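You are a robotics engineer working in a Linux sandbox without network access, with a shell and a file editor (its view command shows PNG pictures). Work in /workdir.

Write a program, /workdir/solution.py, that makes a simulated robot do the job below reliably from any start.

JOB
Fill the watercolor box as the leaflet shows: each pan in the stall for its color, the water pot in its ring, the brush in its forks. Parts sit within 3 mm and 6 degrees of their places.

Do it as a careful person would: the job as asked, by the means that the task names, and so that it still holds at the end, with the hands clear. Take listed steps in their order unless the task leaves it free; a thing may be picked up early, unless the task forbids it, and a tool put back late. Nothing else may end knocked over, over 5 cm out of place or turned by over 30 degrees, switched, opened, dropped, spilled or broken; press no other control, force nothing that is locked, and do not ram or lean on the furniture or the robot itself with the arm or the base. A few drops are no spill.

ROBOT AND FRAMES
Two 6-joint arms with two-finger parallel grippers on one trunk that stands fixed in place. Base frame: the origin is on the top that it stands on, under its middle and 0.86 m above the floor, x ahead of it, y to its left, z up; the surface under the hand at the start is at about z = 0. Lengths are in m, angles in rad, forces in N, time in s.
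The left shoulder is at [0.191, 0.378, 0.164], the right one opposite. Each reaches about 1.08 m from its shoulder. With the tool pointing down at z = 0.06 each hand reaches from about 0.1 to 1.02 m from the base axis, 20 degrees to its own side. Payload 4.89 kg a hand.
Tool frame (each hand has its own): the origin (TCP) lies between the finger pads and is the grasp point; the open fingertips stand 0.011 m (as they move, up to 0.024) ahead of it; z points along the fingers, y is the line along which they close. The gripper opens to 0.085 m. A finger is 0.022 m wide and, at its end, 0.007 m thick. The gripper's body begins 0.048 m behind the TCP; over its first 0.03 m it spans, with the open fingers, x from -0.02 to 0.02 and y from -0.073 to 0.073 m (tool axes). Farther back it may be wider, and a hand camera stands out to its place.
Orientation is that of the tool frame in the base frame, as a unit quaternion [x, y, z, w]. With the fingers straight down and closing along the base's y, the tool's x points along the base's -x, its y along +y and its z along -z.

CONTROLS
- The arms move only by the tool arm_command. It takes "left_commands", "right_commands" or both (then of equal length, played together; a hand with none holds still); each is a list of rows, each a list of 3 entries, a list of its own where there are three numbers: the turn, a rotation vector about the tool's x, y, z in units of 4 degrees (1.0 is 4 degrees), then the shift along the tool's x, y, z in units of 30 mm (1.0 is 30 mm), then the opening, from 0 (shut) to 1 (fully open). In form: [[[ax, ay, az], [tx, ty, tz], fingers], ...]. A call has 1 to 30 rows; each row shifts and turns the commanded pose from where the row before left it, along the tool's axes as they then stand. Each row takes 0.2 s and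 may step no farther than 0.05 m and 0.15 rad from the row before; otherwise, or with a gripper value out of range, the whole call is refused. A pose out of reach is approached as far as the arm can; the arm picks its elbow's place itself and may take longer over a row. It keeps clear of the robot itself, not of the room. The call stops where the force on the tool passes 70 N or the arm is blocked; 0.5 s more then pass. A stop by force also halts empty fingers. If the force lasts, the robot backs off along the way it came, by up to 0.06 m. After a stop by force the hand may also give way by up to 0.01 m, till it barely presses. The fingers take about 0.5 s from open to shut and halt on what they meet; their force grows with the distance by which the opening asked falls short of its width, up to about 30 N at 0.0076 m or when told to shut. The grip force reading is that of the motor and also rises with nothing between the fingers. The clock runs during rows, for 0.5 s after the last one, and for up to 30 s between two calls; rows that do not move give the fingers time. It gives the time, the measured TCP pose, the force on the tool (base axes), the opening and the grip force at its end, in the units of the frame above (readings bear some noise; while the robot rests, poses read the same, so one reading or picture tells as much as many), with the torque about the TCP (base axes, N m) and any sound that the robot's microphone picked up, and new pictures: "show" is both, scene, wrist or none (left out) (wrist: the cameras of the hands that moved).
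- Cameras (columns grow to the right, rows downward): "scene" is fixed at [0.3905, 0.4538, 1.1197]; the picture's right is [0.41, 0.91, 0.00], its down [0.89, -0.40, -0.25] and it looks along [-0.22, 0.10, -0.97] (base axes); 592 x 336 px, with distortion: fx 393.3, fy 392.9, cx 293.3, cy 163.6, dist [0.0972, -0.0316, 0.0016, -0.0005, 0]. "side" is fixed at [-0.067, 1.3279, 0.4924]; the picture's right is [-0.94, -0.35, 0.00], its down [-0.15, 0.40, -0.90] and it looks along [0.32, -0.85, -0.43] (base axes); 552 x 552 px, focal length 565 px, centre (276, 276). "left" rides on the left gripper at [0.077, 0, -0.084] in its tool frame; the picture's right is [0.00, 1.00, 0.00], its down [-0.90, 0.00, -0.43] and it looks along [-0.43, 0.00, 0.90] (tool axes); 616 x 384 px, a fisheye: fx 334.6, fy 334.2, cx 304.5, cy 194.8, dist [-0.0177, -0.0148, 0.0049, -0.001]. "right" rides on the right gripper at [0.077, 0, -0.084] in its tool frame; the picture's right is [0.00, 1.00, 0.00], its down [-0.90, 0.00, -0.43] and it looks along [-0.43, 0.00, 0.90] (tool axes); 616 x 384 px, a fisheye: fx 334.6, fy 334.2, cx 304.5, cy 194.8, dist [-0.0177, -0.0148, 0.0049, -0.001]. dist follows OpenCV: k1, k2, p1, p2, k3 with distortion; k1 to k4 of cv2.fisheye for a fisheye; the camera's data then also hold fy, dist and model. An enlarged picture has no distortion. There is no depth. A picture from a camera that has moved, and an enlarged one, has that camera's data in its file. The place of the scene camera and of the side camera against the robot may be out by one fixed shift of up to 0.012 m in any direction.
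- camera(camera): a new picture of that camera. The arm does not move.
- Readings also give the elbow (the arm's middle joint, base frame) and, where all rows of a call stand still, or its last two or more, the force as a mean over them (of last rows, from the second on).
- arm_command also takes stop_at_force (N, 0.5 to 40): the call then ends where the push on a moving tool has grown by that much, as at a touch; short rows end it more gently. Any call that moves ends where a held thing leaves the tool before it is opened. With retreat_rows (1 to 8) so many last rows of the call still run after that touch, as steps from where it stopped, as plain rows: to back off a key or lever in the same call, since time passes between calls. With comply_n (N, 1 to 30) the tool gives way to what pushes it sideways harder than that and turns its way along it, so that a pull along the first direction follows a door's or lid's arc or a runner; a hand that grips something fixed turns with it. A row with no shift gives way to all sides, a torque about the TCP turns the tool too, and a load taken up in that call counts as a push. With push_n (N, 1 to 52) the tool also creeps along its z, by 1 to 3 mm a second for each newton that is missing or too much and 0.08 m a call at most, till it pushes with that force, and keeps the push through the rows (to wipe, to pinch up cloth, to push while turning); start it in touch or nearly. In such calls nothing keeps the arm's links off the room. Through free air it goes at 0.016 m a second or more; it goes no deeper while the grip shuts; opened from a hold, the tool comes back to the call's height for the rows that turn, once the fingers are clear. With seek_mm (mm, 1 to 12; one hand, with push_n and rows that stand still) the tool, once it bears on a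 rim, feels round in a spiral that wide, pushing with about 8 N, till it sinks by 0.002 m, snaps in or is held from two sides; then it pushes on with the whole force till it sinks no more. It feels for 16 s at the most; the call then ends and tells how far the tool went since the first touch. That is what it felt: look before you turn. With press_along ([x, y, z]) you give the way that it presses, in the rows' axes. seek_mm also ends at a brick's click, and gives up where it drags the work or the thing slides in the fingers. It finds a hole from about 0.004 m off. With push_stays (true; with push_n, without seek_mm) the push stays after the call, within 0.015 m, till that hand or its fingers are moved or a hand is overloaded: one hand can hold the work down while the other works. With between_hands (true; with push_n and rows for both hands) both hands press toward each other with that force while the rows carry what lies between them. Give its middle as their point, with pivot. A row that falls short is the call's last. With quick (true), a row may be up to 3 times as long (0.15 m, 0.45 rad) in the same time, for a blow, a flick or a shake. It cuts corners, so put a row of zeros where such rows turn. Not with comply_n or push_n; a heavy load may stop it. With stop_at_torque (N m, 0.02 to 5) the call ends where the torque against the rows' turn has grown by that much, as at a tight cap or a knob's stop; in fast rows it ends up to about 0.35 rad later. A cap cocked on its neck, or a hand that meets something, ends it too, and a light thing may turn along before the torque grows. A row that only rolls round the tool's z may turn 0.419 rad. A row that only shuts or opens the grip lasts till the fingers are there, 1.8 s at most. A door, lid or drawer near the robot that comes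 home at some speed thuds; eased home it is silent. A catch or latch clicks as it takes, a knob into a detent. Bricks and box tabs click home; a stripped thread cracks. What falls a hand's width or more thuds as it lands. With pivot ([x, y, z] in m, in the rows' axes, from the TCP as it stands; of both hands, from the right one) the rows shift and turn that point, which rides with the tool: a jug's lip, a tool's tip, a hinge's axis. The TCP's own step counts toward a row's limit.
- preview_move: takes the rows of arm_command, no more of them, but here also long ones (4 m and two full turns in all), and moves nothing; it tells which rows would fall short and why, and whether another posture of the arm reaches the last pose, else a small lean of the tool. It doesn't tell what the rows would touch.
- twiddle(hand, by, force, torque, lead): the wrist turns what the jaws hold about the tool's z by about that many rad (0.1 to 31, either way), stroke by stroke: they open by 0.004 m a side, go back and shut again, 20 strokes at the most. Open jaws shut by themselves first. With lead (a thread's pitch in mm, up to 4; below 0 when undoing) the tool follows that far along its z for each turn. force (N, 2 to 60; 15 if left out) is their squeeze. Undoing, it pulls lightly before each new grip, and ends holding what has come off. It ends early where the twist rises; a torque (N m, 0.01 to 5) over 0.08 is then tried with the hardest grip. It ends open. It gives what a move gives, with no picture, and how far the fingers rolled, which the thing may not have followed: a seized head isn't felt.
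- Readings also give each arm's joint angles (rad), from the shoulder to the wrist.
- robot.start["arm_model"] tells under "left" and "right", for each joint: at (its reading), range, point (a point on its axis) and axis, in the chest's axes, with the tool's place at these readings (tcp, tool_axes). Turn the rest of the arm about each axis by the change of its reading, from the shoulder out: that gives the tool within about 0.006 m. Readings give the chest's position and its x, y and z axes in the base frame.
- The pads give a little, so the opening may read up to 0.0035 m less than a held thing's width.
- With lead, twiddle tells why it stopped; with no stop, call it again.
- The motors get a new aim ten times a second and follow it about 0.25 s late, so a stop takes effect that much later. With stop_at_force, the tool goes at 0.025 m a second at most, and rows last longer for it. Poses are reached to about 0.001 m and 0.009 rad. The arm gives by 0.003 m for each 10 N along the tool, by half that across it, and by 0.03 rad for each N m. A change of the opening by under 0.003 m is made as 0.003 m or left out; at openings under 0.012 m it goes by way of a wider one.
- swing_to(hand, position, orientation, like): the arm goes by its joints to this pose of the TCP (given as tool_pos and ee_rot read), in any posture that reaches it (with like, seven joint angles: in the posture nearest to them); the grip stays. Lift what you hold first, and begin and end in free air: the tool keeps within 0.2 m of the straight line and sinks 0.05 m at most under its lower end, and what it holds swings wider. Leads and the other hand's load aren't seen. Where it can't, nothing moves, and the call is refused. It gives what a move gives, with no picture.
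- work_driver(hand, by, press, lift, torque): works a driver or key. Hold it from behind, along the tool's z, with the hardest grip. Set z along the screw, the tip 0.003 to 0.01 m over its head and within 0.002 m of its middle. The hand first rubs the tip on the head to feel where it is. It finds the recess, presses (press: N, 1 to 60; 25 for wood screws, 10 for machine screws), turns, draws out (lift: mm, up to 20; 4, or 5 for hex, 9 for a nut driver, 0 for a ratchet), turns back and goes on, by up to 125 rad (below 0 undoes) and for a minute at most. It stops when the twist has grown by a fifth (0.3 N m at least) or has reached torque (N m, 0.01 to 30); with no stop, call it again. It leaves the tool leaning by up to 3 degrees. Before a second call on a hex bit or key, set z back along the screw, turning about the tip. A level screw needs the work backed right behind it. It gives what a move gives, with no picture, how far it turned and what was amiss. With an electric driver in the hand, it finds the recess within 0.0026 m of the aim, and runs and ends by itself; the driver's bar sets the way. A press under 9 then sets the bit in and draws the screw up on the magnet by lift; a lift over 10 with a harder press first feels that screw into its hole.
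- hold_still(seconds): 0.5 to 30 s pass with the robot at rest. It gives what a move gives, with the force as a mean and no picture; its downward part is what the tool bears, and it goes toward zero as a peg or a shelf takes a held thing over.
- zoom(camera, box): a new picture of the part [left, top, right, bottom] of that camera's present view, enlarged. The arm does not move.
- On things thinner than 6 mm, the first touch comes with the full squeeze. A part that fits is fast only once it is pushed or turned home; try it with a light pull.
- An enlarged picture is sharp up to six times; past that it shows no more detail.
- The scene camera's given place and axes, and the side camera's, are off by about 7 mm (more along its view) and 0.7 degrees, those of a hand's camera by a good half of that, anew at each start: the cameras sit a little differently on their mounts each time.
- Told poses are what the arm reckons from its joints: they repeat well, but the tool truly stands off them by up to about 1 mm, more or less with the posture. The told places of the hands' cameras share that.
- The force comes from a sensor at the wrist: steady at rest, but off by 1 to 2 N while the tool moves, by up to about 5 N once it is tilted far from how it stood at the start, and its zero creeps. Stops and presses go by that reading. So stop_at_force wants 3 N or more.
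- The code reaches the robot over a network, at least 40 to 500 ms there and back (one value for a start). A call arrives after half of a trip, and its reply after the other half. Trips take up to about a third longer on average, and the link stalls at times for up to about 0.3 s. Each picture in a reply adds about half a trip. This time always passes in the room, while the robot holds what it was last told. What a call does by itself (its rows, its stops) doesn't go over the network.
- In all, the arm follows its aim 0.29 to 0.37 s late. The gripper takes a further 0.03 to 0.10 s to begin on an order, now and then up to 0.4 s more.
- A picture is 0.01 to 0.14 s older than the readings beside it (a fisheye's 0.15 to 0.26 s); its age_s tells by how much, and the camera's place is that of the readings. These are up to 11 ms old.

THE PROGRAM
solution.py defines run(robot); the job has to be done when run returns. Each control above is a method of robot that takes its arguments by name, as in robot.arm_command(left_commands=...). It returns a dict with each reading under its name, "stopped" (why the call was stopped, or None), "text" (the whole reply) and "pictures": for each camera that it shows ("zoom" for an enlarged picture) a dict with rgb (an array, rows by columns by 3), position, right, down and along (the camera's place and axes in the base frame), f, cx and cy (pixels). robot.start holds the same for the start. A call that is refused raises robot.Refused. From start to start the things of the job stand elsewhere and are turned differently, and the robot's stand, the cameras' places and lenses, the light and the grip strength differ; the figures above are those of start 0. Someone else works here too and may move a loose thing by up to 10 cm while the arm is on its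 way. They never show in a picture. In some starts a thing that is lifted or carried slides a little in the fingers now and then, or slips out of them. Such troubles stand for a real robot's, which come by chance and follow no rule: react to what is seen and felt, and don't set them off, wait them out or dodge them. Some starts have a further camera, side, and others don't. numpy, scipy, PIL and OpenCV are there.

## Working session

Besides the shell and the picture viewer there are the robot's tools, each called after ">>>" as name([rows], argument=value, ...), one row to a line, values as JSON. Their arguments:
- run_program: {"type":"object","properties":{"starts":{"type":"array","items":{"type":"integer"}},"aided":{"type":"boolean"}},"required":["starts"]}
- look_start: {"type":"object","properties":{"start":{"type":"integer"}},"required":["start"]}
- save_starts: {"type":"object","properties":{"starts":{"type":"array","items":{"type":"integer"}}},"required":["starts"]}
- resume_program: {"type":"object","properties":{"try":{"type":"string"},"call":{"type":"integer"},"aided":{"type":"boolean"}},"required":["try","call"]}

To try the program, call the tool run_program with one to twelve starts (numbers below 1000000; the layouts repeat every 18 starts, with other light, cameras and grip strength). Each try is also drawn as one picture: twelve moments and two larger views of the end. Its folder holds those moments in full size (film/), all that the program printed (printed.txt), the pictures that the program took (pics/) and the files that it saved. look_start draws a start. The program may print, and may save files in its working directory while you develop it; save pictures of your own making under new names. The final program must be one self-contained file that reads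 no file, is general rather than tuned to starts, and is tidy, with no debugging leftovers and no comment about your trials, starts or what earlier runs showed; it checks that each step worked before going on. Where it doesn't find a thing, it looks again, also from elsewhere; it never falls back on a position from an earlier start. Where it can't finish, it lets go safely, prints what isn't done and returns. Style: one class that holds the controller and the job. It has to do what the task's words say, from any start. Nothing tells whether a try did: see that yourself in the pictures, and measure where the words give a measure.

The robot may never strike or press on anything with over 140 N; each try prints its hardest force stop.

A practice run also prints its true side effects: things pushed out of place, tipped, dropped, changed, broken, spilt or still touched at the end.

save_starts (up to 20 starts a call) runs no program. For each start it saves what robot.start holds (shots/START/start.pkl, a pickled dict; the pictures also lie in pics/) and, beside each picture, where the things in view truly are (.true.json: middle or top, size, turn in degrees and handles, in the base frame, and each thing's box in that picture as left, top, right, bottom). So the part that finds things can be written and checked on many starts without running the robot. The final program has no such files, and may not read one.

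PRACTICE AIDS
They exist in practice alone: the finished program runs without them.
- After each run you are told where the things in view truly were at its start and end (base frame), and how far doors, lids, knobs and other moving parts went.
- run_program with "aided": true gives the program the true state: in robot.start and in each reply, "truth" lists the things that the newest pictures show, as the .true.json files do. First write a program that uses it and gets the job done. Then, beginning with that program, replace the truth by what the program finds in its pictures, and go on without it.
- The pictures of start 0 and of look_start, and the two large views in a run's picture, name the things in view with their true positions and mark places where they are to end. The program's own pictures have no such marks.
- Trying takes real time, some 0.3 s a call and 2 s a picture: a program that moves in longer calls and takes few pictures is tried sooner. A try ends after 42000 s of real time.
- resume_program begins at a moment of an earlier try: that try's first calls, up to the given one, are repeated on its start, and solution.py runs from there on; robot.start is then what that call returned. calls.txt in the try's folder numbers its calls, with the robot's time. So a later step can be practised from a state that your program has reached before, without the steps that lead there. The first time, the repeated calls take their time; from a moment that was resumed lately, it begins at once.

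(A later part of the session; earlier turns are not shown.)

```bash
cd /workdir && sed -n 420,900p job.py
```

```text
    def go(self, goal):
        route = self.route(goal)
        if route is None or not self.move(route):
            raise RuntimeError("the hand can't get there")

    def grip(self, width):
        self.width = width
        self.command([np.eye(4)] * 3)

    # ------------------------------------------------------------------ pictures

    def view(self, picture):
        """What the fits need of an enlarged picture."""
        rgb = cv2.GaussianBlur(picture["rgb"].astype(np.float32), (0, 0), 1.0)
        axes = np.c_[picture["right"], picture["down"], picture["along"]]
        return SimpleNamespace(
            rgb=rgb, labels=None, focal=picture["f"],
            camera=pose(picture["position"], Rotation.from_matrix(axes).as_matrix()),
            centre=np.array([picture["cx"], picture["cy"]]),
            blocks=self.tool() @ self.hand(self.state["left_opening"])[:7])

    def look(self, points):
        """An enlarged picture of the hand camera that just holds these points."""
        lens = self.lens
        x, y, z = apply(np.linalg.inv(self.tool() @ CAMERA @ self.camera_fix), points).T
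        angle = np.minimum(np.arctan2(np.hypot(x, y), z), 0.8)
        radius = angle * np.polyval([*lens["dist"][::-1], 1], angle ** 2)
        pixels = unit(np.c_[x, y]) * radius[:, None] * lens["f"] + (lens["cx"], lens["cy"])
        size = np.array(lens["rgb"].shape[1::-1])
        window = np.r_[np.clip(pixels.min(0) - 4, 0, size - 40), np.clip(pixels.max(0) + 4, 40, size)]
        reply = self.robot.zoom(camera="left", box=window.astype(int).tolist())
        return self.view(reply["pictures"]["zoom"])

    def viewpoints(self, target, distance):
        """Tool poses from which the camera sees the target, and how poorly."""
        aim = pose(-CAMERA[:3, 3] - distance * (spin(y=-13) @ (0, 0, 1, 0))[:3])
        tools = pose(target) @ np.array([pointing_down(yaw, lean) for yaw in range(0, 360, 20)
                                         for lean in (-20, -5, 10, 25, 40)]) @ aim
        eyes = (tools @ CAMERA)[:, :3, 3]
        sight = eyes[:, None] + np.linspace(0, 1, 12)[:, None] * (target - eyes)[:, None]
        unhidden = np.min([(off_segment(sight, start, end) - max(radius, 0.06)).min(1)
                           for start, end, radius in self.posture(tools).body], 0)
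        usable = (self.leeway(tools) > 3 * MM) & (self.room(tools) > 0.99) & (unhidden > 0.02)
        sides = unit(eyes - target)
        poor = 3 * (1 - sides[:, 2]) + 10 * np.maximum(0, 0.4 * distance - unhidden)
        return tools[usable], sides[usable], poor[usable]

    def inspect(self, points, distance, count=2):
        """Views of the points from different sides."""
        tools, sides, poor = map(np.concatenate, zip(*(
            self.viewpoints(points.mean(0), distance + more) for more in (0, 0.06))))
        poor += 10 * np.linalg.norm((tools @ CAMERA)[:, :3, 3] - points.mean(0), axis=1)
        views = []
        while len(views) < count and np.isfinite(poor).any():
            index = np.argmin(poor + self.travel(tools))
            route, poor[index] = self.route(tools[index]), np.inf
            if route is not None:
                self.move(route)
                views.append(self.look(points))
                poor += 10 * (sides @ sides[index] > 0.88) * (len(views) == 1)
                poor += 2 * (sides @ sides[index] > 0.95) + 2 * (tools[:, :3, 1] @ tools[index, :3, 1] > 0.6) * (count > 2)
        return views

    def eye(self, view):
        return (view.camera @ self.camera_fix)[:3, 3]

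    def project(self, view, points):
        local = apply(np.linalg.inv(view.camera @ self.camera_fix), points)
        return local[..., :2] / np.maximum(local[..., 2:], 0.01) * view.focal + view.centre

    def on_level(self, view, pixels, height):
        """The points at this height that the pixels show."""
        camera = view.camera @ self.camera_fix
        rays = np.c_[(pixels - view.centre) / view.focal, np.ones(len(pixels))] @ camera[:3, :3].T
        return camera[:3, 3] + rays * (height - camera[2, 3]) / np.minimum(rays[:, 2:], -0.05)

    @staticmethod
    def sample(image, pixels):
        values = cv2.remap(image, pixels.astype(np.float32), None, cv2.INTER_LINEAR,
                           borderMode=cv2.BORDER_REPLICATE)
        return values.reshape(*pixels.shape[:2], -1)

    @staticmethod
    def inside(view, pixels, margin=6):
        return ((pixels > margin) & (pixels < np.subtract(view.rgb.shape[1::-1], margin))).all(-1)

    @staticmethod
    def chroma(rgb):
        levels = np.log(rgb + 8)
        return levels[..., ::2] - levels[..., 1:2]

    def classify(self, rgb, ignored=()):
        """For each pixel, the number of the known color nearest to it."""
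        names = list(TINTS)
        chroma, level = self.chroma(rgb), rgb.mean(-1) / self.white
        headroom = np.log(263 / (rgb[..., 1:2] + 8))
        labels = np.argmin([((chroma - np.minimum(np.float32(self.cast + tint), headroom)) ** 2).sum(-1)
                            + 9 * (name in ignored) for name, tint in TINTS.items()], 0).astype(np.uint8)
        labels[(labels == names.index("grey")) & (level < 0.42)] = names.index("black")
        labels[(labels == names.index("brown")) & (level > 0.68)] = names.index("orange")
        return labels

    @staticmethod
    def among(labels, *tints):
        return np.array([name in tints for name in TINTS])[labels]

    # ------------------------------------------------------------------ fitting outlines

    def silhouette(self, view, where, points):
        """The outline of a convex solid, anticlockwise as the camera sees it."""
        pixels = self.project(view, apply(where, points)).astype(np.float32)
        return points[cv2.convexHull(pixels, clockwise=True, returnPoints=False)[:, 0]]

    def trace(self, view, where, loop, cue, blocks=(), ends=None):
        """Points along a loop that the view shows, with the picture's normals out of the loop."""
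        ways = (np.roll(loop, -1, 0) if ends is None else ends) - loop
        spans = self.project(view, apply(where, loop + ways)) - self.project(view, apply(where, loop))
        lengths = np.linalg.norm(spans, axis=1) + 1e-9
        along = np.arange(0.5, 60) / 60 * lengths.sum()
        index = np.searchsorted(lengths.cumsum(), along)
        share = 1 - (lengths.cumsum()[index] - along) / lengths[index]
        points = loop[index] + share[:, None] * ways[index]
        placed = apply(where, points)
        seen = (self.inside(view, self.project(view, placed))
                & ~hidden(self.eye(view), placed, np.array([*view.blocks, *blocks])))
        normals = unit(spans[index][:, ::-1] * (-1, 1))
        return points[seen], normals[seen], cue

    def box_outline(self, view, where, rough=False):
        eye = apply(np.linalg.inv(where), self.eye(view)[None])[0]
        ends = np.roll(RIM, -1, 0)
        tops = RIM_HEIGHT * UP * (np.cross(ends - RIM, eye - RIM)[:, 2:] < 0)
        blocks = [part.pose @ part.kind.body for part in self.parts if part.pose is not None]
        loops = [(RIM + tops, ends + tops), (LID, None)] + [(well[::-1], None) for well in WELLS]
        return [self.trace(view, where, loop, self.brightness, blocks, ends) for loop, ends in loops]

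    @staticmethod
    def brightness(rgb):
        return rgb.mean(-1, keepdims=True)

    @staticmethod
    def darkness(rgb):
        return -40 * np.log(rgb.mean(-1, keepdims=True) + 8)

    @staticmethod
    def likeness(*colors):
        """A cue that is 0 on these colors, shaded or not, and falls with any other."""
        def cue(rgb):
            shades = [np.clip(rgb @ color / (color @ color), 0, 1.4)[..., None] * color for color in colors]
            return -np.linalg.norm(rgb - shades, axis=-1, keepdims=True).min(0)
        return cue

    def lit(self, tint, level):
        """A known color as it shows in this light."""
        color = np.exp(np.insert(TINTS[tint] + self.cast, 1, 0))
        return color * (level + 8) / color.max() - 8

    def paint_cue(self, view, where, points, tint):
        """The likeness to the color that a painted solid has in this view."""
        low, high = points.min(0), points.max(0)
        grid = np.array(list(itertools.product(np.linspace(0.1, 0.9, 7), repeat=3)))
        pixels = self.project(view, apply(where, low + grid * (high - low)))
        columns, rows = pixels[self.inside(view, pixels)].astype(int).T
        painted = self.among(self.classify(view.rgb[rows, columns], ("wood", "oak")), tint)
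        if painted.sum() < 8:
            return lambda rgb: 0 * rgb[..., :1]
        if tint == "black":
            return self.darkness
        color = np.median(view.rgb[rows, columns][painted], 0)
        shaded = self.lit(tint, color.max())
        return self.likeness(color, (color + shaded) / 2, shaded)

    def part_outline(self, part, view, where, rough=False):
        blocks = [*self.box @ FIXTURES[2:]] + [other.pose @ other.kind.body for other in self.parts
                                               if other is not part and other.pose is not None]
        eye = apply(np.linalg.inv(where), self.eye(view)[None])[0]

        def region(*tints):
            return lambda rgb: 50.0 * self.among(self.classify(rgb), *tints)[..., None]

        def solid(points, cue, *own):
            return self.trace(view, where, self.silhouette(view, where, points), cue,
                              blocks + [where @ piece for piece in own])

        if part.kind is PAN:
            shell, paint = block((-17.7, 17.7), (-11.7, 11.7), (-8, 4.1)), block((-18, 18), (-12, 12), (4.4, 8.5))
            if rough:
                return [solid(PAN.paint, self.darkness if part.tint == "black" else region(part.tint), shell),
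                        solid(np.r_[PAN.paint, PAN.shell], region(part.tint, "grey", "black"))]
            return [solid(PAN.paint, self.paint_cue(view, where, PAN.paint, part.tint), shell),
                    solid(PAN.shell, self.likeness(self.lit("grey", 255)), paint)]
        if part.kind is BRUSH:
            cue = region(part.tint, "pink") if rough else self.paint_cue(view, where, BRUSH.handle, part.tint)
            return [solid(BRUSH.handle, cue), solid(BRUSH.ferrule, None)]
        if eye[2] < 50 * MM:
            return [solid(POT.wall, None)]
        points, normals, cue = self.trace(view, where, POT.floor, self.brightness, blocks)
        mouth = points + (eye - points) * (17 * MM - points[:, 2:]) / (eye[2] - points[:, 2:])
        seen = np.linalg.norm(mouth[:, :2], axis=1) < 15.3 * MM
        wall, outward, _ = solid(POT.wall, None)
        low = wall[:, 2] < 10 * MM
        outline = [(points[seen], normals[seen], cue), (wall[low], outward[low], None)]
        # The rim's three circles lie too close together to be told apart from afar.
        if rough:
            return outline + [solid(circle(17.8, 16.5), region("grey", "black")), solid(circle(16.8, 16.5), None)]
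        return outline + [solid(rim, None) for rim in POT.rims]

    def edges(self, view, where, outline, reach):
        """The picture's edges within reach of an outline: points, pixels, normals and offsets."""
        scale = view.focal / np.linalg.norm(self.eye(view) - where[:3, 3])
        span = max(reach * scale, 2.0)
        steps = np.arange(-int(span) - 2, int(span) + 3)
        found, tried = [np.zeros((0, 8))], 0
        for points, normals, cue in outline:
            if not len(points):
                continue
            pixels = self.project(view, apply(where, points))
            lines = pixels[:, None] + steps[:, None] * normals[:, None]
            sideways = normals[:, None, ::-1] * (1, -1)
            rgb = np.mean([self.sample(view.rgb, lines + k * sideways) for k in (-2, 0, 2)], 0)
            values = gaussian_filter1d(cue(rgb) if cue else rgb, span / 6, axis=1, mode="nearest")
            slope = (values[:, :-2] - values[:, 2:]) / 2
            slope = slope[..., 0] if cue else np.sqrt((slope ** 2).mean(2))
            peaks = (slope[:, 1:-1] >= slope[:, :-2]) & (slope[:, 1:-1] >= slope[:, 2:])
            liking = peaks * np.maximum(slope[:, 1:-1], 0) * np.exp(-(steps[2:-2] / span) ** 2)
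            pick, each = liking.argmax(1), np.arange(len(points))
            before, peak, after = (slope[each, pick + k] for k in range(3))
            offsets = steps[2 + pick] + (after - before) / np.maximum(4 * peak - 2 * before - 2 * after, 1e-6)
            sound = peaks[each, pick] & (peak * np.hypot(1.5, span / 6) > 1.2)
            found.append(np.c_[points, pixels + offsets[:, None] * normals, normals, offsets][sound])
            tried += len(points)
        points, pixels, normals, offsets = np.split(np.concatenate(found), (3, 5, 7), 1)
        return SimpleNamespace(view=view, points=points, pixels=pixels, normals=normals, tried=tried,
                               scale=scale, hits=(np.abs(offsets) < max(1, 0.4 * MM * scale)).sum())

    def fit(self, guess, outline, views, reaches, spread, start=None):
        """The pose at which an outline best meets the views' edges, and the share that it meets.

        The edges are sought within each of the reaches (mm) in turn. spread is how far the guess
        may be out along and about its own axes.
        """
        def marks_near(where, reach):
            return [self.edges(view, where, outline(view, where, reach > 1.2), reach * MM) for view in views]

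        def misses(marks, step):
            where = guess @ nudge(step)
            return np.concatenate([
                ((self.project(m.view, apply(where, m.points)) - m.pixels) * m.normals).sum(1)
                / np.hypot(0.4, 0.08 * MM * m.scale) for m in marks])

        step, spread = np.zeros(6) if start is None else offset(guess, start), np.array(spread)
        for reach in reaches:
            marks, leeway = marks_near(guess @ nudge(step), reach), 1 + 2 * reach
            for _ in range(3):
                miss = misses(marks, step)
                slopes = np.stack([misses(marks, step + 1e-6 * axis) - miss for axis in np.eye(6)]) / 1e-6
                weighted = slopes / (leeway ** 2 + miss ** 2) / 4
                step = step - np.linalg.solve(weighted @ slopes.T + np.diag(spread ** -2),
                                              weighted @ miss + step / spread ** 2)
        marks = marks_near(guess @ nudge(step), 0.6)
        return guess @ nudge(step), sum(m.hits for m in marks) / max(sum(m.tried for m in marks), 40)

    def fit_part(self, part, guess, views, reaches=REACHES,
                 spread=(0.003, 0.003, 0.003, 0.2, 0.2, 0.2)):
        outline = functools.partial(self.part_outline, part)
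        found = self.fit(guess, outline, views, reaches, spread)
        # The pot's three rim circles are easily taken for one another.
        shakes = np.random.default_rng(0).normal(0, np.minimum(spread, np.repeat([MM, 0.05], 3)), (20, 6))
        for shake in shakes:
            if part.kind is POT and 0.35 < found[1] < 0.88:
                found = best([found, self.fit(guess, outline, views, (1.1, 0.7, 0.5), spread, found[0] @ nudge(shake))])
        # With its top out of sight a part shows fewer edges, and these are met more easily.
        overturned = found[0][2, 2] < {id(POT): 0.5, id(PAN): -0.5, id(BRUSH): -1}[id(part.kind)]
        return found[0], found[1] * (0.65 if overturned else 1)

    # ------------------------------------------------------------------ finding things

    def spot_box(self, view):
        """The rough pose of the white box with its black rim in a view, and how well it matches."""
        cell, middle = 2 * MM, np.array([50 * MM, 0, 0])
        corner = self.on_level(view, np.divide([view.rgb.shape[1::-1]], 2), FLOOR_HEIGHT)[0] - (0.3, 0.3, 0)
        ground = corner + cell * np.dstack([*np.mgrid[:300, :300], np.zeros((300, 300))])
        pixels = self.project(view, ground)
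        plan, seen = np.log(8 + self.sample(view.rgb, pixels)[..., 2]), self.inside(view, pixels)
        plan = np.where(seen, plan, np.median(plan[seen]))
        matches = []
        for yaw in range(0, 360, 3):
            pattern = np.full((181, 181), np.float32(-1))
            for shape, level in ((rectangle((-75, 175), (-125, 125)), 0.45),
                                 (rectangle((-63, 67), (-109, 109)), 0.0), (RIM, 0.9), (LID, 1.0)):
                cells = apply(spin(z=yaw), shape - middle)[:, 1::-1] / cell + 90
                cv2.fillConvexPoly(pattern, np.int32(16 * cells), level, shift=4)
            pattern = np.where(pattern < 0, 0, pattern - pattern[pattern >= 0].mean())
            _, match, _, (column, row) = cv2.minMaxLoc(cv2.matchTemplate(plan, pattern, cv2.TM_CCORR))
            matches.append((pose(ground[row + 90, column + 90]) @ spin(z=yaw) @ pose(-middle), match))
        first = np.argmax([match for _, match in matches])
        quarters = [best([matches[(first + quarter + k) % 120] for k in range(-2, 3)])[0]
                    for quarter in range(0, 120, 30)]
        return best(self.fit(guess, self.box_outline, [view], (6, 4, 2, 1, 0.5),
                             (0.01, 0.01, 0.01, 0.01, 0.01, 0.05)) for guess in quarters)

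    def calibrate(self, sightings):
        """Sets the box's pose and the camera's place on the hand so that the sightings agree."""
        corners, guess = np.r_[RIM, LID[[0, 3]]], self.box
        seen = [self.project(view, apply(where, corners)) for view, where in sightings]

        def misses(step):
            self.box, self.camera_fix = guess @ nudge(step), nudge(step[6:])
            angles = [(self.project(view, apply(self.box, corners)) - pixels) / view.focal
                      for (view, _), pixels in zip(sightings, seen)]
            return np.r_[np.ravel(angles) / 0.002, step / np.repeat([0.02, 0.001, 0.05, 0.004, 0.008], [3, 2, 1, 3, 3])]

        misses(least_squares(misses, np.zeros(12), loss="soft_l1", x_scale=MM).x)

    def guesses(self, part, view):
        """For each patch of the part's color and size in a view, the poses that it may have."""
        if view.labels is None:
            view.labels = self.classify(view.rgb)
        kind = part.kind
        mask = self.among(view.labels, part.tint, *["black"] * (kind is POT))
        scale = view.focal / self.eye(view)[2]
        disc = cv2.getStructuringElement(
            cv2.MORPH_ELLIPSE, [int((12 if kind is POT else 1.2) * MM * scale) | 1] * 2)
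        masks = [mask, mask & (view.rgb.mean(2) < 0.3 * self.white)] if part.tint == "black" else [mask]
        patches = []
        for contour in itertools.chain(*(
                cv2.findContours(cv2.morphologyEx(mask.astype(np.uint8), cv2.MORPH_OPEN, disc),
                                 cv2.RETR_LIST, cv2.CHAIN_APPROX_SIMPLE)[0] for mask in masks)):
            hull = cv2.convexHull(contour)[:, 0]
            flat = (self.on_level(view, hull, self.box[2, 3] + 0.01)[:, :2] / MM).astype(np.float32)
            area = cv2.contourArea(flat)
            if not (kind.area[0] < area < kind.area[1] and self.inside(view, hull, 2).all()):
                continue
            centre, (length, breadth), angle = cv2.minAreaRect(flat)
            centre = np.r_[MM * np.array(centre), self.box[2, 3] + 0.01]
            off_board = np.abs(apply(np.linalg.inv(self.box @ BOARD), centre[None])[0]) - 1
            if ((off_board * np.diag(BOARD)[:3])[:2].max() > 0.15
                    or hidden(self.eye(view), centre[None], view.blocks)[0]):
                continue
            poses = []
            for rest in kind.rests:
                axes = spin(z=angle + 90 * (length < breadth)) @ rest
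                spot = apply(axes, kind.spot[None])[0]
                height = self.box[2, 3] - 0.004 + spot[2] - apply(axes @ kind.body, CUBE)[:, 2].min()
                poses.append(pose(self.on_level(view, self.project(view, centre[None]), height)[0] - spot) @ axes)
            patches.append((area, poses))
        return [poses for _, poses in sorted(patches, key=lambda patch: -patch[0])[:5]]

    def detect(self, part, views):
        """The pose of a part that best explains the views, and its score."""
        patches = [poses for view in views for poses in self.guesses(part, view)]
        fits = []
        for index in range(len(part.kind.rests)):
            for poses in patches:
                showing = [view for view in views
                           if self.inside(view, self.project(view, poses[index][None, :3, 3]))[0]]
                if showing:
                    fits.append(self.fit_part(part, poses[index], showing))
            if best(fits)[1] > (0.7 if index > 3 else 0.85):
                break
        return best(fits)

    def find_box(self):
        """Looks for the box ahead of the arm, then from all sides to tune the camera."""
        sightings = []
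        for bearing in (25, -10, 60, -45, 95, -80):
            area = apply(pose((*self.base[:2], FLOOR_HEIGHT)) @ spin(z=bearing), rectangle((90, 390), (-160, 160)))
            for view in self.inspect(area, 0.4, 1):
                where, score = self.spot_box(view)
                sightings += [(view, where)] * int(score > 0.7)
            if sightings:
                break
        else:
            raise RuntimeError("the box isn't in sight")
        self.box = levelled(sightings[0][1], FLOOR_HEIGHT)
        for view in self.inspect(apply(self.box, rectangle((-70, 165), (-115, 115))), 0.3, 7):
            where, score = self.spot_box(view)
            sightings += [(view, where)] * int(score > 0.7)
        self.calibrate(sightings)
        lid = apply(self.box, MM * np.array([[(x, y, 0) for x in (70, 80, 150) for y in range(-100, 101, 10)]]))
        whites = np.concatenate([self.sample(view.rgb, pixels)[self.inside(view, pixels)]
                                 for view, _ in sightings for pixels in [self.project(view, lid)]])
        self.white = np.median(whites.mean(1))
        self.cast = np.median(self.chroma(whites[whites.max(1) < max(240, np.quantile(whites.max(1), 0.1) + 1)]), 0)

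    def search(self, parts):
        """Looks over the board and round it until these parts are found."""
        spots = [part.pose[:3, 3] for part in parts if part.pose is not None]
        spots += [*apply(self.box, MM * np.array([(x, y, 0) for x, y in (
            (50, 240), (50, -240), (50, 0), (-40, 280), (-40, -280), (150, 180), (150, -180), (100, 340), (100, -340))]))]
        scores = {part.name: 0.5 for part in parts}
        for part in parts:
            part.pose = None
        for spot in spots:
            views = self.inspect(spot + rectangle((-160, 160), (-140, 140)), 0.38)
            for part in parts:
                if scores[part.name] < 0.7:
                    part.pose, scores[part.name] = best([(part.pose, scores[part.name]), self.detect(part, views)])
            if all(part.pose is not None for part in parts):
                return

    def surround(self, part, margin):
        """Points that a picture has to hold to show the part with a margin."""
        return (apply(part.pose @ part.kind.body, CUBE)[:, None] + margin * CUBE * (1, 1, 0.2)).reshape(-1, 3)

    def level(self, part, views):
        """Refits a part that lies flat on the table, the board or the box's floor as lying flat."""
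        if part.kind is BRUSH:
            part.pose = part.pose @ spin(y=np.degrees(np.arctan2(part.pose[2, 0], part.pose[2, 2])))
        corners = apply(np.linalg.inv(self.box) @ part.pose @ part.kind.body, CUBE)
        low = np.sort(corners[:, 2])[:4]
        ground = min((-12 * MM, -4 * MM, 0), key=lambda height: abs(height - low.mean()))
        if np.ptp(low) < 4 * MM and abs(ground - low.mean()) < 2 * MM:
            upward = part.pose[2, :3] * (np.abs(part.pose[2, :3]) > 0.9)
            flat = part.pose @ pose(axes=turn(np.cross(unit(upward), part.pose[2, :3])))
            firm = np.abs(unit(upward))
            part.pose, _ = self.fit_part(part, raised(flat, ground - low.mean()), views, (1, 0.5),
                                         np.r_[0.002 - 0.0018 * firm, 0.003 + 0.1 * firm])

    def locate(self, part):
        """Measures a part from two sides, and searches for it if it isn't where it was."""
        for attempt in range(4):
            if attempt or part.pose is None:
                self.search([part])
            if part.pose is None:
                break
            views = self.inspect(self.surround(part, 20 * MM), 0.2)
            found = best(self.fit_part(part, part.pose, views, reaches) for reaches in (REACHES, REACHES[3:]))
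            if found[1] < 0.75:
                found = best([found, self.detect(part, views)])
            if found[1] > 0.5:
                part.pose = found[0]
                return self.level(part, views)
        raise RuntimeError("it isn't in sight")

    def seated(self, part):
        """Whether a part was last seen in its place."""
        error = np.linalg.inv(self.box @ part.seat) @ part.pose
        axis = error[:3, 1] if part.kind is BRUSH else error[:3, 2]
        tilt = np.arccos(min(1, axis[1 if part.kind is BRUSH else 2]))
        askew = np.arcsin(min(1, abs(error[1, 0]))) * (part.kind is PAN)
        return np.linalg.norm(error[:3, 3]) < 2.5 * MM and max(tilt, askew) < np.radians(5.5)

    # ------------------------------------------------------------------ planning

    @staticmethod
    def hover(tools):
        """The poses from which the open fingers come straight down round a part."""
        jaws = tools[..., :3, 1]
        above = tools.copy()
        above[..., :3, 3] += HOVER * unit(UP - jaws * jaws[..., 2:])
        return above

    def strain(self, part, where, grasps, gap, wanted):
        """For each wanted grasp of a part at this pose: how risky it is, and the tool's pose.

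        The fingers stand open by the gap on either side. What can't be done is infinitely risky.
        """
        tools = (where @ part.kind.alike)[:, None] @ grasps.tools
        risk = np.where(wanted & (tools[..., 2, 2] < -0.45) & (np.abs(tools[..., 2, 1]) < 0.6), 0.0, np.inf)
        left = np.isfinite(risk)
        leeway = self.leeway(tools[left])
        risk[left] += np.where(leeway > 0, 2 * np.maximum(0, 1 - leeway / 0.02) ** 2, np.inf)
        for width in np.unique(grasps.widths):
            hand = self.hand(width + 2 * gap)
            for blocks in (hand[:2], hand[2:]):
                left = np.isfinite(risk) & (grasps.widths == width)
                share = clearance(tools[left][:, None] @ blocks, *self.obstacles(part))
                risk[left] += np.where(share > 0.1, 4 * (1 - share) ** 2, np.inf)
            left = np.isfinite(risk) & (grasps.widths == width)
            risk[left] += 3 * (1 - clearance(tools[left][:, None] @ hand, self.box @ SURROUNDINGS, 15 * MM))
        left = np.isfinite(risk)
        eyes = unit((tools[left] @ CAMERA)[:, :3, 3] - where[:3, 3])
        risk[left] += (np.where(self.leeway(self.hover(tools[left])) > 0, 0, np.inf) + 1.5 * (1 - eyes[:, 2])
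                       + 1.5 * (1 + tools[left][:, 2, 2]) + 0.1 * self.travel(tools[left]))
        choice, each = risk.argmin(0), np.arange(len(grasps.tools))
        return risk[choice, each], tools[choice, each]

    def resting_places(self, part, rest):
        """Poses on free spots of the board where a part can be set down to be taken anew."""
```

```bash
cd /workdir && sed -n 900,1500p job.py; cat devrun.py
```

```text
        """Poses on free spots of the board where a part can be set down to be taken anew."""
        height = -4 * MM - apply(rest @ part.kind.body, CUBE)[:, 2].min()
        spots = self.box @ np.array([pose((MM * x, MM * side * y, height))
                                     for x in (50, 75, 100) for y in range(160, 250, 20) for side in (-1, 1)])
        others = [other.pose @ other.kind.body for other in self.parts
                  if other is not part and other.pose is not None]
        free = clearance(spots[:, None] @ block((-9, 9), (-9, 9), (-9, 9)), [*others, *self.box @ FIXTURES[2:4]], 0.06)
        spot = spots[np.argmax(free - 0.5 * np.linalg.norm(spots[:, :3, 3] - part.pose[:3, 3], axis=1))]
        return [spot @ spin(z=yaw) @ rest for yaw in range(0, 360, 360 if part.kind is POT else 30)]

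    def plan(self, part):
        """The best grasp to bring a part to its seat, or else to a place where it lies better."""
        grasps = part.kind.grasps
        every = np.ones(len(grasps.tools), bool)
        seat = raised(self.box @ part.seat, part.kind.drop)
        to_seat = self.strain(part, seat, grasps, 1.7 * MM, every)
        picks = [(gap, *self.strain(part, part.pose, grasps, gap, every)) for gap in (6 * MM, 2.5 * MM)]

        def options(goal, placing, extra):
            for gap, risk, tools in picks:
                total = grasps.poor + risk + placing[0] + extra + (gap < 5 * MM)
                index = total.argmin()
                yield SimpleNamespace(take=tools[index], put=placing[1][index], goal=goal, gap=gap,
                                      width=grasps.widths[index], direct=goal is seat, dbg=(grasps.poor[index],risk[index],placing[0][index],extra)), -total[index]

        plans = list(options(seat, to_seat, 0))
        takeable = np.isfinite(picks[1][1])
        for rest in (spin(), spin(x=90)):
            for goal in self.resting_places(part, rest) * int(best(plans)[1] < -7):
                onward = grasps.poor + to_seat[0] + self.strain(part, goal, grasps, 6 * MM, np.isfinite(to_seat[0]))[0]
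                if np.isfinite(onward.min()):
                    plans += options(goal, self.strain(part, goal, grasps, 1.7 * MM, takeable), 1 + 0.7 * onward.min())
            if np.isfinite(best(plans)[1]):
                return best(plans)[0]
        raise RuntimeError("there is no way to take it")

    # ------------------------------------------------------------------ the job

    def pick(self, part):
        """Takes a part and lifts it; returns the plan that it was taken by."""
        plan = self.plan(part)
        self.width = plan.width + 2 * plan.gap
        self.go(self.hover(plan.take))
        found, score = self.fit_part(part, part.pose, [self.look(self.surround(part, 10 * MM))], REACHES[2:],
                                     (0.0007, 0.0007, 0.0003, 0.02, 0.02, 0.02))
        if score < 0.4:
            raise RuntimeError("it isn't where it was")
        take = found @ np.linalg.inv(part.pose) @ plan.take
        plan.grasp = np.linalg.inv(part.pose) @ plan.take
        part.pose = found
        self.move([self.hover(take)])
        if not self.move([take], stride=0.004, stop_at_force=6) and apart(take, self.tool())[0] > 2 * MM:
            raise RuntimeError("the fingers met something on the way down")
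        self.held = SimpleNamespace(part=part, pose=np.linalg.inv(plan.grasp), width=plan.width)
        self.grip(max(0, plan.width - 8 * MM))
        self.move([self.hover(take)], stride=0.01)
        return plan

    def place(self, part, plan):
        """Sets the held part down at its plan's goal and lets go."""
        goal = plan.put @ np.linalg.inv(plan.grasp)
        self.go(raised(plan.put, HOVER))
        jaws = np.abs(self.held.pose[1, :3])
        found, score = self.fit_part(part, part.pose, [self.look(self.surround(part, 10 * MM))], REACHES[1:],
                                     np.r_[0.0015 - 0.001 * jaws, 0.012 + 0.04 * jaws])
        if score > 0.4:
            self.held.pose = np.linalg.inv(self.tool()) @ found
        part.pose = self.tool() @ self.held.pose
        box, score = self.fit(self.box, self.box_outline, [self.look(apply(self.box, RIM))], (2, 1, 0.5),
                              (0.0007, 0.0007, 0.0003, 0.002, 0.002, 0.004))
        if score > 0.5:
            goal = box @ np.linalg.inv(self.box) @ goal
            self.box = levelled(box, self.box[2, 3])
        put = goal @ np.linalg.inv(self.held.pose)
        self.move([raised(put, HOVER * 0.8), raised(put, 10 * MM)], stride=0.004, stop_at_force=4)
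        self.move([put], stride=0.002, stop_at_force=4)
        self.let_go()

    def let_go(self):
        """Opens the fingers a little and lifts them clear."""
        self.held = None
        self.grip(self.state["left_opening"] + 3.4 * MM)
        self.move([self.hover(self.tool())], stride=0.008)

    def retreat(self):
        """After a mishap: sets down whatever is between the fingers and lifts them clear."""
        self.held = None
        self.grip(self.width)
        if self.state["left_opening"] > self.width + 2.5 * MM:
            self.move([raised(self.tool(), 10 * MM - self.tool()[2, 3])], stride=0.004, stop_at_force=4)
        self.let_go()

    def fill(self, part):
        """Brings a part to its seat, beginning anew after each mishap."""
        for _ in range(ATTEMPTS):
            try:
                self.locate(part)
                part.done = self.seated(part)
                if part.done:
                    return
                self.place(part, self.pick(part))
            except RuntimeError as mishap:
                print(f"{part.name}: {mishap}")
                self.retreat()

    def review(self):
        """Looks over the filled box; a part that doesn't show in its seat is no longer done."""
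        views = self.inspect(apply(self.box, RIM), 0.22)
        for part in self.parts:
            if part.done:
                found, score = self.fit_part(part, part.pose, views, REACHES[2:], (0.001,) * 3 + (0.02,) * 3)
                part.done = score > 0.35 and apart(found, part.pose)[0] < 2 * MM

    def work(self):
        idle = self.tool("right")
        self.move([raised(idle, 0.06), pose(self.base * (1, -1, 1) + (0.32, 0.12, 0.18), idle[:3, :3])], "right")
        self.find_box()
        self.search(self.parts)
        for last in (False, False, True):
            for part in self.parts:
                if not part.done:
                    self.fill(part)
            if not last:
                self.review()
            if all(part.done for part in self.parts):
                return

    def run(self):
        try:
            self.work()
        except (RuntimeError, self.robot.Refused) as trouble:
            print(f"Stopped: {trouble}")
            self.retreat()
        left = [part.name for part in self.parts if not part.done]
        print(f"Not in place: {', '.join(left)}." if left else "The box is filled.")


def run(robot):
    Job(robot).run()
"""dev wrapper: logs what Job does"""
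import sys,pickle,time,traceback
sys.path.insert(0,'/workdir')
import job
from job import *
np.set_printoptions(precision=2,suppress=True,linewidth=200)
def d6(A,B):
    "B relative to A: shift in base axes (mm), turn in base axes (deg)"
    return np.r_[(B[:3,3]-A[:3,3])*1000,np.degrees(Rotation.from_matrix(B[:3,:3]@A[:3,:3].T).as_rotvec())].round(1)
def yl(T): return np.round([np.degrees(np.arctan2(-T[0,1],T[1,1])),np.degrees(np.arccos(-T[2,2]))*np.sign(T[2,0])])
class Proxy:
    def __init__(s,r): s.r=r; s.start=r.start; s.n=0; s.Refused=r.Refused
    def __getattr__(s,k):
        f=getattr(s.r,k)
        def g(*a,**kw):
            s.n+=1; return f(*a,**kw)
        return g
class Dev(Job):
    depth=0
    def __init__(s,robot):
        s.out=open('dev.txt','w'); s.log=[]; Job.__init__(s,Proxy(robot))
    def say(s,*a): print('[%d %.0fs]'%(s.robot.n,s.state['time_s']),*a,file=s.out,flush=True)
    def view(s,p):
        v=Job.view(s,p); v.n=s.robot.n; return v
    def rec(s,tag,part,views,guess,res):
        s.log.append(dict(tag=tag,n=s.robot.n,part=part and part.name,views=[{k:x for k,x in vars(v).items() if k not in('rgb','labels')} for v in views],guess=guess,res=res,box=s.box,fix=s.camera_fix,cast=s.cast,white=s.white,parts=[(p.pose,p.done) for p in s.parts]))
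    def fit_part(s,part,guess,views,*a):
        r=Job.fit_part(s,part,guess,views,*a)
        if not s.depth:
            s.say('  fit',sys._getframe(1).f_code.co_name,[v.n for v in views],'%.2f'%r[1],(r[0][:3,3]*1000).round(1),d6(guess,r[0])); s.rec(sys._getframe(1).f_code.co_name,part,views,guess,r)
        return r
    def fit(s,guess,outline,views,*a):
        r=Job.fit(s,guess,outline,views,*a)
        if outline==s.box_outline and sys._getframe(1).f_code.co_name!='<genexpr>':
            s.say('  box',[v.n for v in views],'%.2f'%r[1],d6(guess,r[0])); s.rec('box',None,views,guess,r)
        return r
    def spot_box(s,v):
        r=Job.spot_box(s,v); s.say('spot',yl(s.tool()),'%.2f'%r[1],r[0][:3,3]*1000); s.rec('spot',None,[v],None,r); return r
    def find_box(s):
        Job.find_box(s); s.say('BOX',s.box[:3,3]*1000,d6(np.eye(4),s.box)[3:],'fix',d6(np.eye(4),s.camera_fix),s.cast)
    def detect(s,part,views):
        s.depth+=1; r=Job.detect(s,part,views); s.depth-=1
        s.rec('detect',part,views,None,r)
        if r[1]>.35: s.say('  detect',part.name,[v.n for v in views],'%.2f'%r[1],(r[0][:3,3]*1000).round(),'up %.2f'%r[0][2,2])
        return r
    def plan(s,part):
        p=Job.plan(s,part); s.say('PLAN',part.name,'direct' if p.direct else 'STAGE',round(p.width*1000),p.gap*1000,np.array(p.dbg),yl(p.take),yl(p.put)); return p
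    def review(s):
        Job.review(s); s.say('REVIEW',[p.name for p in s.parts if not p.done])
    def retreat(s):
        s.say('MISHAP',sys.exc_info()[1]); Job.retreat(s)
    def seated(s,part):
        r=Job.seated(s,part); o=d6(s.box@part.seat,part.pose)
        if np.linalg.norm(o[:3])<30: s.say('SEATED' if r else 'NOT-SEATED',part.name,o[:3],'up',np.degrees(part.pose[2,:2]),'yaw',np.degrees(part.pose[1,0]).round(1))
        return r
    def move(s,poses,hand='left',**kw):
        ok=None
        try: ok=Job.move(s,poses,hand,**kw); return ok
        finally:
            if not ok or 'stop_at_force' in kw: s.say('  move' if ok else '  MOVE-SHORT',sys._getframe(1).f_code.co_name,d6(poses[-1],s.tool(hand)),'F',s.state['left_force'],'open',s.state['left_opening'],s.state['stopped'] or '', '' if ok else (s.state['left_joint angles'], yl(poses[-1]), poses[-1][:3,3]*1000, [l for l in s.state['text'].split('\n') if ': [' not in l and not l.startswith(('time_s','left_op','left_gr','right_op','right_gr'))]))
    def grip(s,w):
        Job.grip(s,w); s.say('  grip %.1f -> %.1f'%(w*1000,s.state['left_opening']*1000),s.state['left_grasp_force'],s.state['left_force'])
def run(robot,only=None):
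    J=Dev(robot); t=time.time()
    try: J.run()
    except Exception: traceback.print_exc(file=sys.stdout)
    pickle.dump(J.log,open('log.pkl','wb'))
    print('END',[p.name for p in J.parts if not p.done],'%.0fs real, %.0fs cpu'%(time.time()-t,time.process_time()))
```

```bash
cd /workdir && ls runs | tail -8 && cat rp.py && nproc && free -g | head -2
```

```text
010_start9
011_start0
012_start0
013_start14
013_start17
013_start6
013_start9
014_start0
"""replay tools: R=Run('013_start6'); J,part,views,e=R.get(n,tag)"""
from dev import *
import glob,json
from devrun import d6,yl
class Run:
    def __init__(s,name):
        s.d='/workdir/runs/'+name; s.name=name; s.log=pickle.load(open(s.d+'/log.pkl','rb'))
        z=[int(l.split()[0]) for l in open(s.d+'/calls.txt') if l.split()[-1]=='zoom']
        s.pic=dict(zip(z,sorted(glob.glob(s.d+'/pics/*zoom.png'))))
        s.J=Job(SimpleNamespace(start=start(0)))
    def view(s,v):
        rgb=cv2.imread(s.pic[v['n']])[...,::-1].astype(np.float32)
        return SimpleNamespace(rgb=cv2.GaussianBlur(rgb,(0,0),1.0),labels=None,**v)
    def load(s,e):
        J=s.J; J.box,J.camera_fix,J.cast=e['box'],e['fix'],e['cast']; J.white=e.get('white') or {'0':166,'6':236,'9':205,'14':166,'17':199}[s.name.split('start')[1]]
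        for p,(T,d) in zip(J.parts,e['parts']): p.pose,p.done=T,d
        return J,next((p for p in J.parts if p.name==e['part']),None),[s.view(v) for v in e['views']],e
    def get(s,n,tag=None,part=None):
        return s.load(next(e for e in s.log if e['n']==n and tag in(None,e['tag']) and part in(None,e['part'])))
def over(J,p,v,T,size=400,pad=1.25):
    u=J.project(v,apply(T@p.kind.body,CUBE));c=(u.max(0)+u.min(0))/2;h=np.ptp(u,axis=0).max()/2*pad
    k=size/(2*h); M=np.array([[k,0,size/2-k*c[0]],[0,k,size/2-k*c[1]]])
    im=cv2.warpAffine(v.rgb,M,(size,size),flags=cv2.INTER_CUBIC); im=(255*(im.clip(0,255)/255)**.7).astype('uint8')
    o=J.part_outline(p,v,T); m=J.edges(v,T,o,.6*MM); f=lambda x:tuple(np.int32((x*k+M[:,2])*16))
    for pts,n,cue in o:
        for x in J.project(v,apply(T,pts)): cv2.circle(im,f(x),22,(255,0,255),-1,cv2.LINE_AA,4)
    for x in m.pixels: cv2.circle(im,f(x),16,(0,255,0),-1,cv2.LINE_AA,4)
    cv2.putText(im,'%d %.2f'%(v.n,m.hits/max(m.tried,1)),(4,16),0,.5,(255,255,0),1)
    return im
2
               total        used        free      shared  buff/cache   available
Mem:               3           0           3           0           0           3
```

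```bash
cd /workdir && f=$(ls -d runs/013* | head -1); ls $f; grep -v "^$" $f/printed.txt | sed -n 20,110p | cut -c1-190
```

```text
calls.txt
film
film.png
log.pkl
pics
printed.txt
solution.py
[25 80s]   detect red pan [23, 25] 0.70 [264. 249.  16.] up 1.00
[25 80s]   detect yellow pan [23, 25] 0.59 [397. 349.  15.] up 0.94
[25 80s]   detect black pan [23, 25] 0.94 [406. 275.  14.] up 0.94
[25 80s]   detect green pan [23, 25] 0.83 [231. 308.  17.] up 1.00
[25 80s]   detect blue pan [23, 25] 0.96 [364. 218.  17.] up 1.00
[25 80s]   detect brush [23, 25] 0.84 [356. 309.  13.] up 1.00
[29 94s]   fit <genexpr> [27, 29] 0.93 [297.  771.2  15.8] [-0.5 -0.6 -1.1 -1.4  2.6  0.1]
[29 94s]   fit <genexpr> [27, 29] 0.93 [297.  771.2  15.8] [-0.5 -0.6 -1.1 -1.4  2.6  0.1]
[29 94s]   fit level [27, 29] 0.93 [297.  771.3  15.7] [ 0.   0.1  0.1 -0.   0.  -0.1]
[29 94s] PLAN purple pan direct 24 6.0 [0.64 0.36 0.32 0.  ] [151.  20.] [-0. 20.]
[31 98s]   fit pick [31] 0.90 [297.1 771.4  15.9] [0.  0.1 0.2 0.1 0.2 0.1]
[33 103s]   move pick [-0.1  0.4  0.7  0.  -0.   0.2] F [0.0, -0.9, 0.9] open 0.0363  
[34 105s]   grip 16.0 -> 24.2 34.1 [-0.4, -0.7, 1.0]
[37 113s]   fit place [37] 0.81 [259.3 493.   56.4] [-1.9  0.1 -0.5 -0.  -0.4 -0.1]
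[38 113s]   box [38] 0.91 [ 0.3 -0.2  0.2 -0.  -0.1  0.1]
[39 116s]   move place [-0.1 -0.2  0.3  0.1  0.1 -0.4] F [1.1, 0.8, 0.7] open 0.0242  
[40 118s]   move place [-0.1 -0.2  0.2  0.   0.1 -0.2] F [1.8, 0.8, 0.8] open 0.0242  
[41 120s]   grip 27.6 -> 28.1 0.0 [2.0, 0.8, 0.9]
[46 127s]   fit <genexpr> [44, 46] 0.87 [261.4 492.3  19.8] [ 0.   0.3 -1.9 -0.3  0.6 -0.2]
[46 127s]   fit <genexpr> [44, 46] 0.86 [261.4 492.3  19.8] [ 0.   0.3 -1.9 -0.3  0.5 -0.2]
[46 127s]   fit level [44, 46] 0.91 [261.4 492.4  19.8] [ 0.1  0.1  0.1  0.   0.  -0.1]
[46 127s] SEATED purple pan [-0.1  0.2  0.1] up [-0.02  0.03] yaw -0.5
[50 133s]   fit <genexpr> [48, 50] 0.95 [293.  726.5  15.9] [-1.5 -0.6 -1.  -6.9 11.5 -0.9]
[50 133s]   fit <genexpr> [48, 50] 0.95 [293.  726.5  15.9] [-1.5 -0.6 -1.  -6.9 11.5 -0.9]
[50 133s]   fit level [48, 50] 0.96 [293.  726.6  15.8] [-0.   0.1  0.1 -0.  -0.   0. ]
[50 133s] PLAN orange pan direct 24 6.0 [0.06 0.22 0.23 0.  ] [ 1. 15.] [-0. 15.]
[52 137s]   fit pick [52] 0.84 [293.4 726.2  16. ] [ 0.4 -0.4  0.2  0.  -0.5  0.1]
[54 142s]   move pick [ 0.7  0.4  0.5  0.   0.1 -0.4] F [1.3, 0.5, 0.5] open 0.0359  
[55 144s]   grip 16.0 -> 24.2 34.4 [0.8, 0.2, 3.0]
[58 148s]   fit place [58] 0.81 [260.4 576.7  56.7] [-0.8 -0.1 -0.3  0.1  0.6 -0.1]
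[59 148s]   box [59] 0.68 [-0.4 -0.4  0.2 -0.1 -0.   0. ]
[60 152s]   move place [ 0.2 -0.1  0.1  0.1  0.  -0.1] F [1.4, 1.5, 0.8] open 0.0242  
[61 154s]   move place [-0.1 -0.2 -0.   0.1  0.  -0.1] F [1.7, 1.6, 0.7] open 0.0242  
[62 156s]   grip 27.6 -> 28.1 0.0 [1.6, 1.5, 0.8]
[67 162s]   fit <genexpr> [65, 67] 0.84 [261.  576.1  19.7] [-0.1  0.5 -1.7  0.7  0.4 -0. ]
[67 162s]   fit <genexpr> [65, 67] 0.84 [261.  576.   19.8] [-0.1  0.4 -1.5  0.3  0.3  0. ]
[67 162s]   fit level [65, 67] 0.84 [261.  576.   19.7] [ 0.  -0.1 -0.   0.   0.  -0. ]
[67 162s] SEATED orange pan [-0.2  0.3 -0. ] up [-0.01  0.01] yaw -0.2
[71 169s]   fit <genexpr> [69, 71] 0.99 [134.6 718.4  11.6] [-0.1 -1.  -0.2 -2.7  1.1  0.7]
[71 169s]   fit <genexpr> [69, 71] 0.99 [134.6 718.4  11.6] [-0.1 -1.  -0.2 -2.6  1.1  0.7]
[71 169s]   fit level [69, 71] 0.99 [134.6 718.4  11.6] [-0.   0.  -0.1 -0.  -0.   0. ]
[71 169s] PLAN pink pan direct 36 6.0 [0.66 1.32 1.09 0.  ] [  1. -30.] [90. 60.]
[73 173s]   fit pick [73] 0.00 [134.6 718.4  11.6] [0. 0. 0. 0. 0. 0.]
pink pan: it isn't where it was
[74 174s]   grip 48.0 -> 48.0 0.1 [-0.7, -0.4, 1.4]
[75 176s]   grip 51.4 -> 51.9 0.0 [-0.7, -0.4, 1.4]
[80 184s]   fit <genexpr> [78, 80] 0.00 [134.6 718.4  11.6] [0. 0. 0. 0. 0. 0.]
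[80 184s]   fit <genexpr> [78, 80] 0.00 [134.6 718.4  11.6] [0. 0. 0. 0. 0. 0.]
[84 191s]   detect pink pan [82, 84] 0.90 [ 93. 775.  12.] up 0.06
[88 198s]   fit <genexpr> [86, 88] 0.96 [ 93.3 775.1  12. ] [ 0.4 -0.2 -0.5 -0.  -2.7 -0.2]
[88 198s]   fit <genexpr> [86, 88] 0.96 [ 93.3 775.1  12. ] [ 0.4 -0.2 -0.5 -0.  -2.7 -0.2]
[88 198s]   fit level [86, 88] 0.97 [ 93.4 775.   11.9] [ 0.1 -0.1  0.1  0.   0.1 -0.1]
[88 198s] PLAN pink pan direct 36 6.0 [0.66 1.21 1.24 0.  ] [  3. -30.] [90. 60.]
[90 201s]   fit pick [90] 1.00 [ 93.3 774.7  12.1] [-0.1 -0.3  0.2  0.1  1.3 -0.1]
[92 206s]   move pick [ 0.4  0.1 -0.2  0.1  0.2  0.3] F [-0.4, -1.2, 1.6] open 0.048  
[93 208s]   grip 28.0 -> 35.9 34.8 [-0.7, -1.0, 2.3]
[96 215s]   fit place [96] 0.59 [259.7 519.9  56.6] [-0.7  0.5 -0.6  1.5 -0.  -0. ]
[97 215s]   box [97] 1.00 [0.3 0.5 0.  0.  0.  0. ]
[98 218s]   move place [ 0.   0.4 -0.9  0.3 -0.1  0.2] F [4.8, -1.0, 0.0] open 0.0359  
[99 220s]   move place [ 0.3  0.5 -0.3 -0.3  0.1 -0.3] F [5.0, -0.4, 0.0] open 0.0359  
[100 222s]   grip 39.3 -> 40.2 0.1 [5.0, -0.3, 0.3]
[105 230s]   fit <genexpr> [103, 105] 0.85 [261.4 520.2  19.6] [-0.2 -0.5 -1.4 -0.1 -0.3  0.1]
[105 230s]   fit <genexpr> [103, 105] 0.85 [261.4 520.2  19.6] [-0.2 -0.5 -1.4 -0.1 -0.3  0.1]
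[105 230s]   fit level [103, 105] 0.85 [261.4 520.2  19.6] [-0.   0.1 -0.1 -0.  -0.  -0. ]
[105 230s] SEATED pink pan [-0.  -0.1 -0.1] up [-0.    0.01] yaw 0.2
[109 238s]   fit <genexpr> [107, 109] 1.00 [263.5 249.2  15.6] [-0.2  0.2 -0.1  0.8  3.1 -1.2]
[109 238s]   fit <genexpr> [107, 109] 1.00 [263.5 249.2  15.6] [-0.2  0.2 -0.1  0.8  3.1 -1.2]
[109 238s]   fit level [107, 109] 1.00 [263.4 249.2  15.6] [-0.1 -0.1 -0.1  0.  -0.   0. ]
[109 238s] PLAN red pan direct 36 6.0 [0.06 0.23 0.23 0.  ] [44. 15.] [90. 15.]
[111 241s]   fit pick [111] 0.80 [263.6 249.2  15.9] [ 0.2  0.1  0.2  0.2 -0.4  0. ]
[113 246s]   move pick [-0.6  0.4 -0.5  0.2 -0.1  0.2] F [2.3, 0.3, 0.6] open 0.048  
[114 248s]   grip 28.0 -> 35.9 34.1 [2.6, 0.2, 0.2]
[117 253s]   fit place [117] 0.74 [261.4 548.4  56.8] [-0.9  0.6  0.1  0.  -0.1 -0.2]
[118 253s]   box [118] 0.93 [-0.3  0.1  0.3 -0.   0.  -0.1]
[119 256s]   move place [ 0.3 -0.1 -0.4  0.  -0.  -0.2] F [1.5, 0.0, 1.1] open 0.0359  
[120 259s]   move place [0.  0.2 0.2 0.  0.1 0.2] F [1.8, 0.3, 0.7] open 0.0359  
[121 260s]   grip 39.3 -> 40.2 0.1 [1.8, 0.4, 0.5]
[126 267s]   fit <genexpr> [124, 126] 0.93 [261.  548.6  20.2] [-0.2  0.  -1.5  0.9  1.  -0. ]
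[126 267s]   fit <genexpr> [124, 126] 0.93 [261.  548.5  20.2] [-0.2  0.  -1.5  0.9  1.1 -0. ]
[126 267s]   fit level [124, 126] 0.93 [261.1 548.4  19.9] [ 0.1 -0.1  0.2  0.   0.   0.2]
[126 267s] SEATED red pan [-0.1  0.1  0.2] up [ 0.02 -0.  ] yaw -0.3
[130 273s]   fit <genexpr> [128, 130] 0.86 [396.1 351.   16.3] [-1.3  2.1  1.1 19.2  4.2  0.2]
[130 273s]   fit <genexpr> [128, 130] 0.70 [396.2 350.2  15.4] [-1.1  1.3  0.2 11.8  3.   0.1]
[130 273s]   fit level [128, 130] 0.87 [396.1 351.1  15.9] [ 0.1  0.1  0.2 -0.   0.  -0. ]
[130 273s] PLAN yellow pan STAGE 24 6.0 [0.01 0.38 0.3  1.72] [-178.   10.] [150.  10.]
[132 282s]   fit pick [132] 0.89 [396.  351.1  16.1] [-0.1  0.   0.1  0.   0.3 -0.1]
[134 287s]   move pick [-0.8  0.3  0.3 -0.2  0.4  0.3] F [0.1, -0.1, 1.8] open 0.0359  
[135 289s]   grip 16.0 -> 24.2 33.7 [-0.2, 0.1, 1.8]
[138 295s]   fit place [138] 0.93 [306.8 739.5  51.1] [ 0.8 -0.7 -0.1 -0.4 -1.  -0.2]
[139 295s]   box [139] 0.47 [-0.3 -0.4  0.1  0.  -0.  -0. ]
[140 298s]   move place [-0.1  0.4 -0.1  0.1 -0.1 -0.1] F [0.6, -0.2, 0.4] open 0.0242  
```

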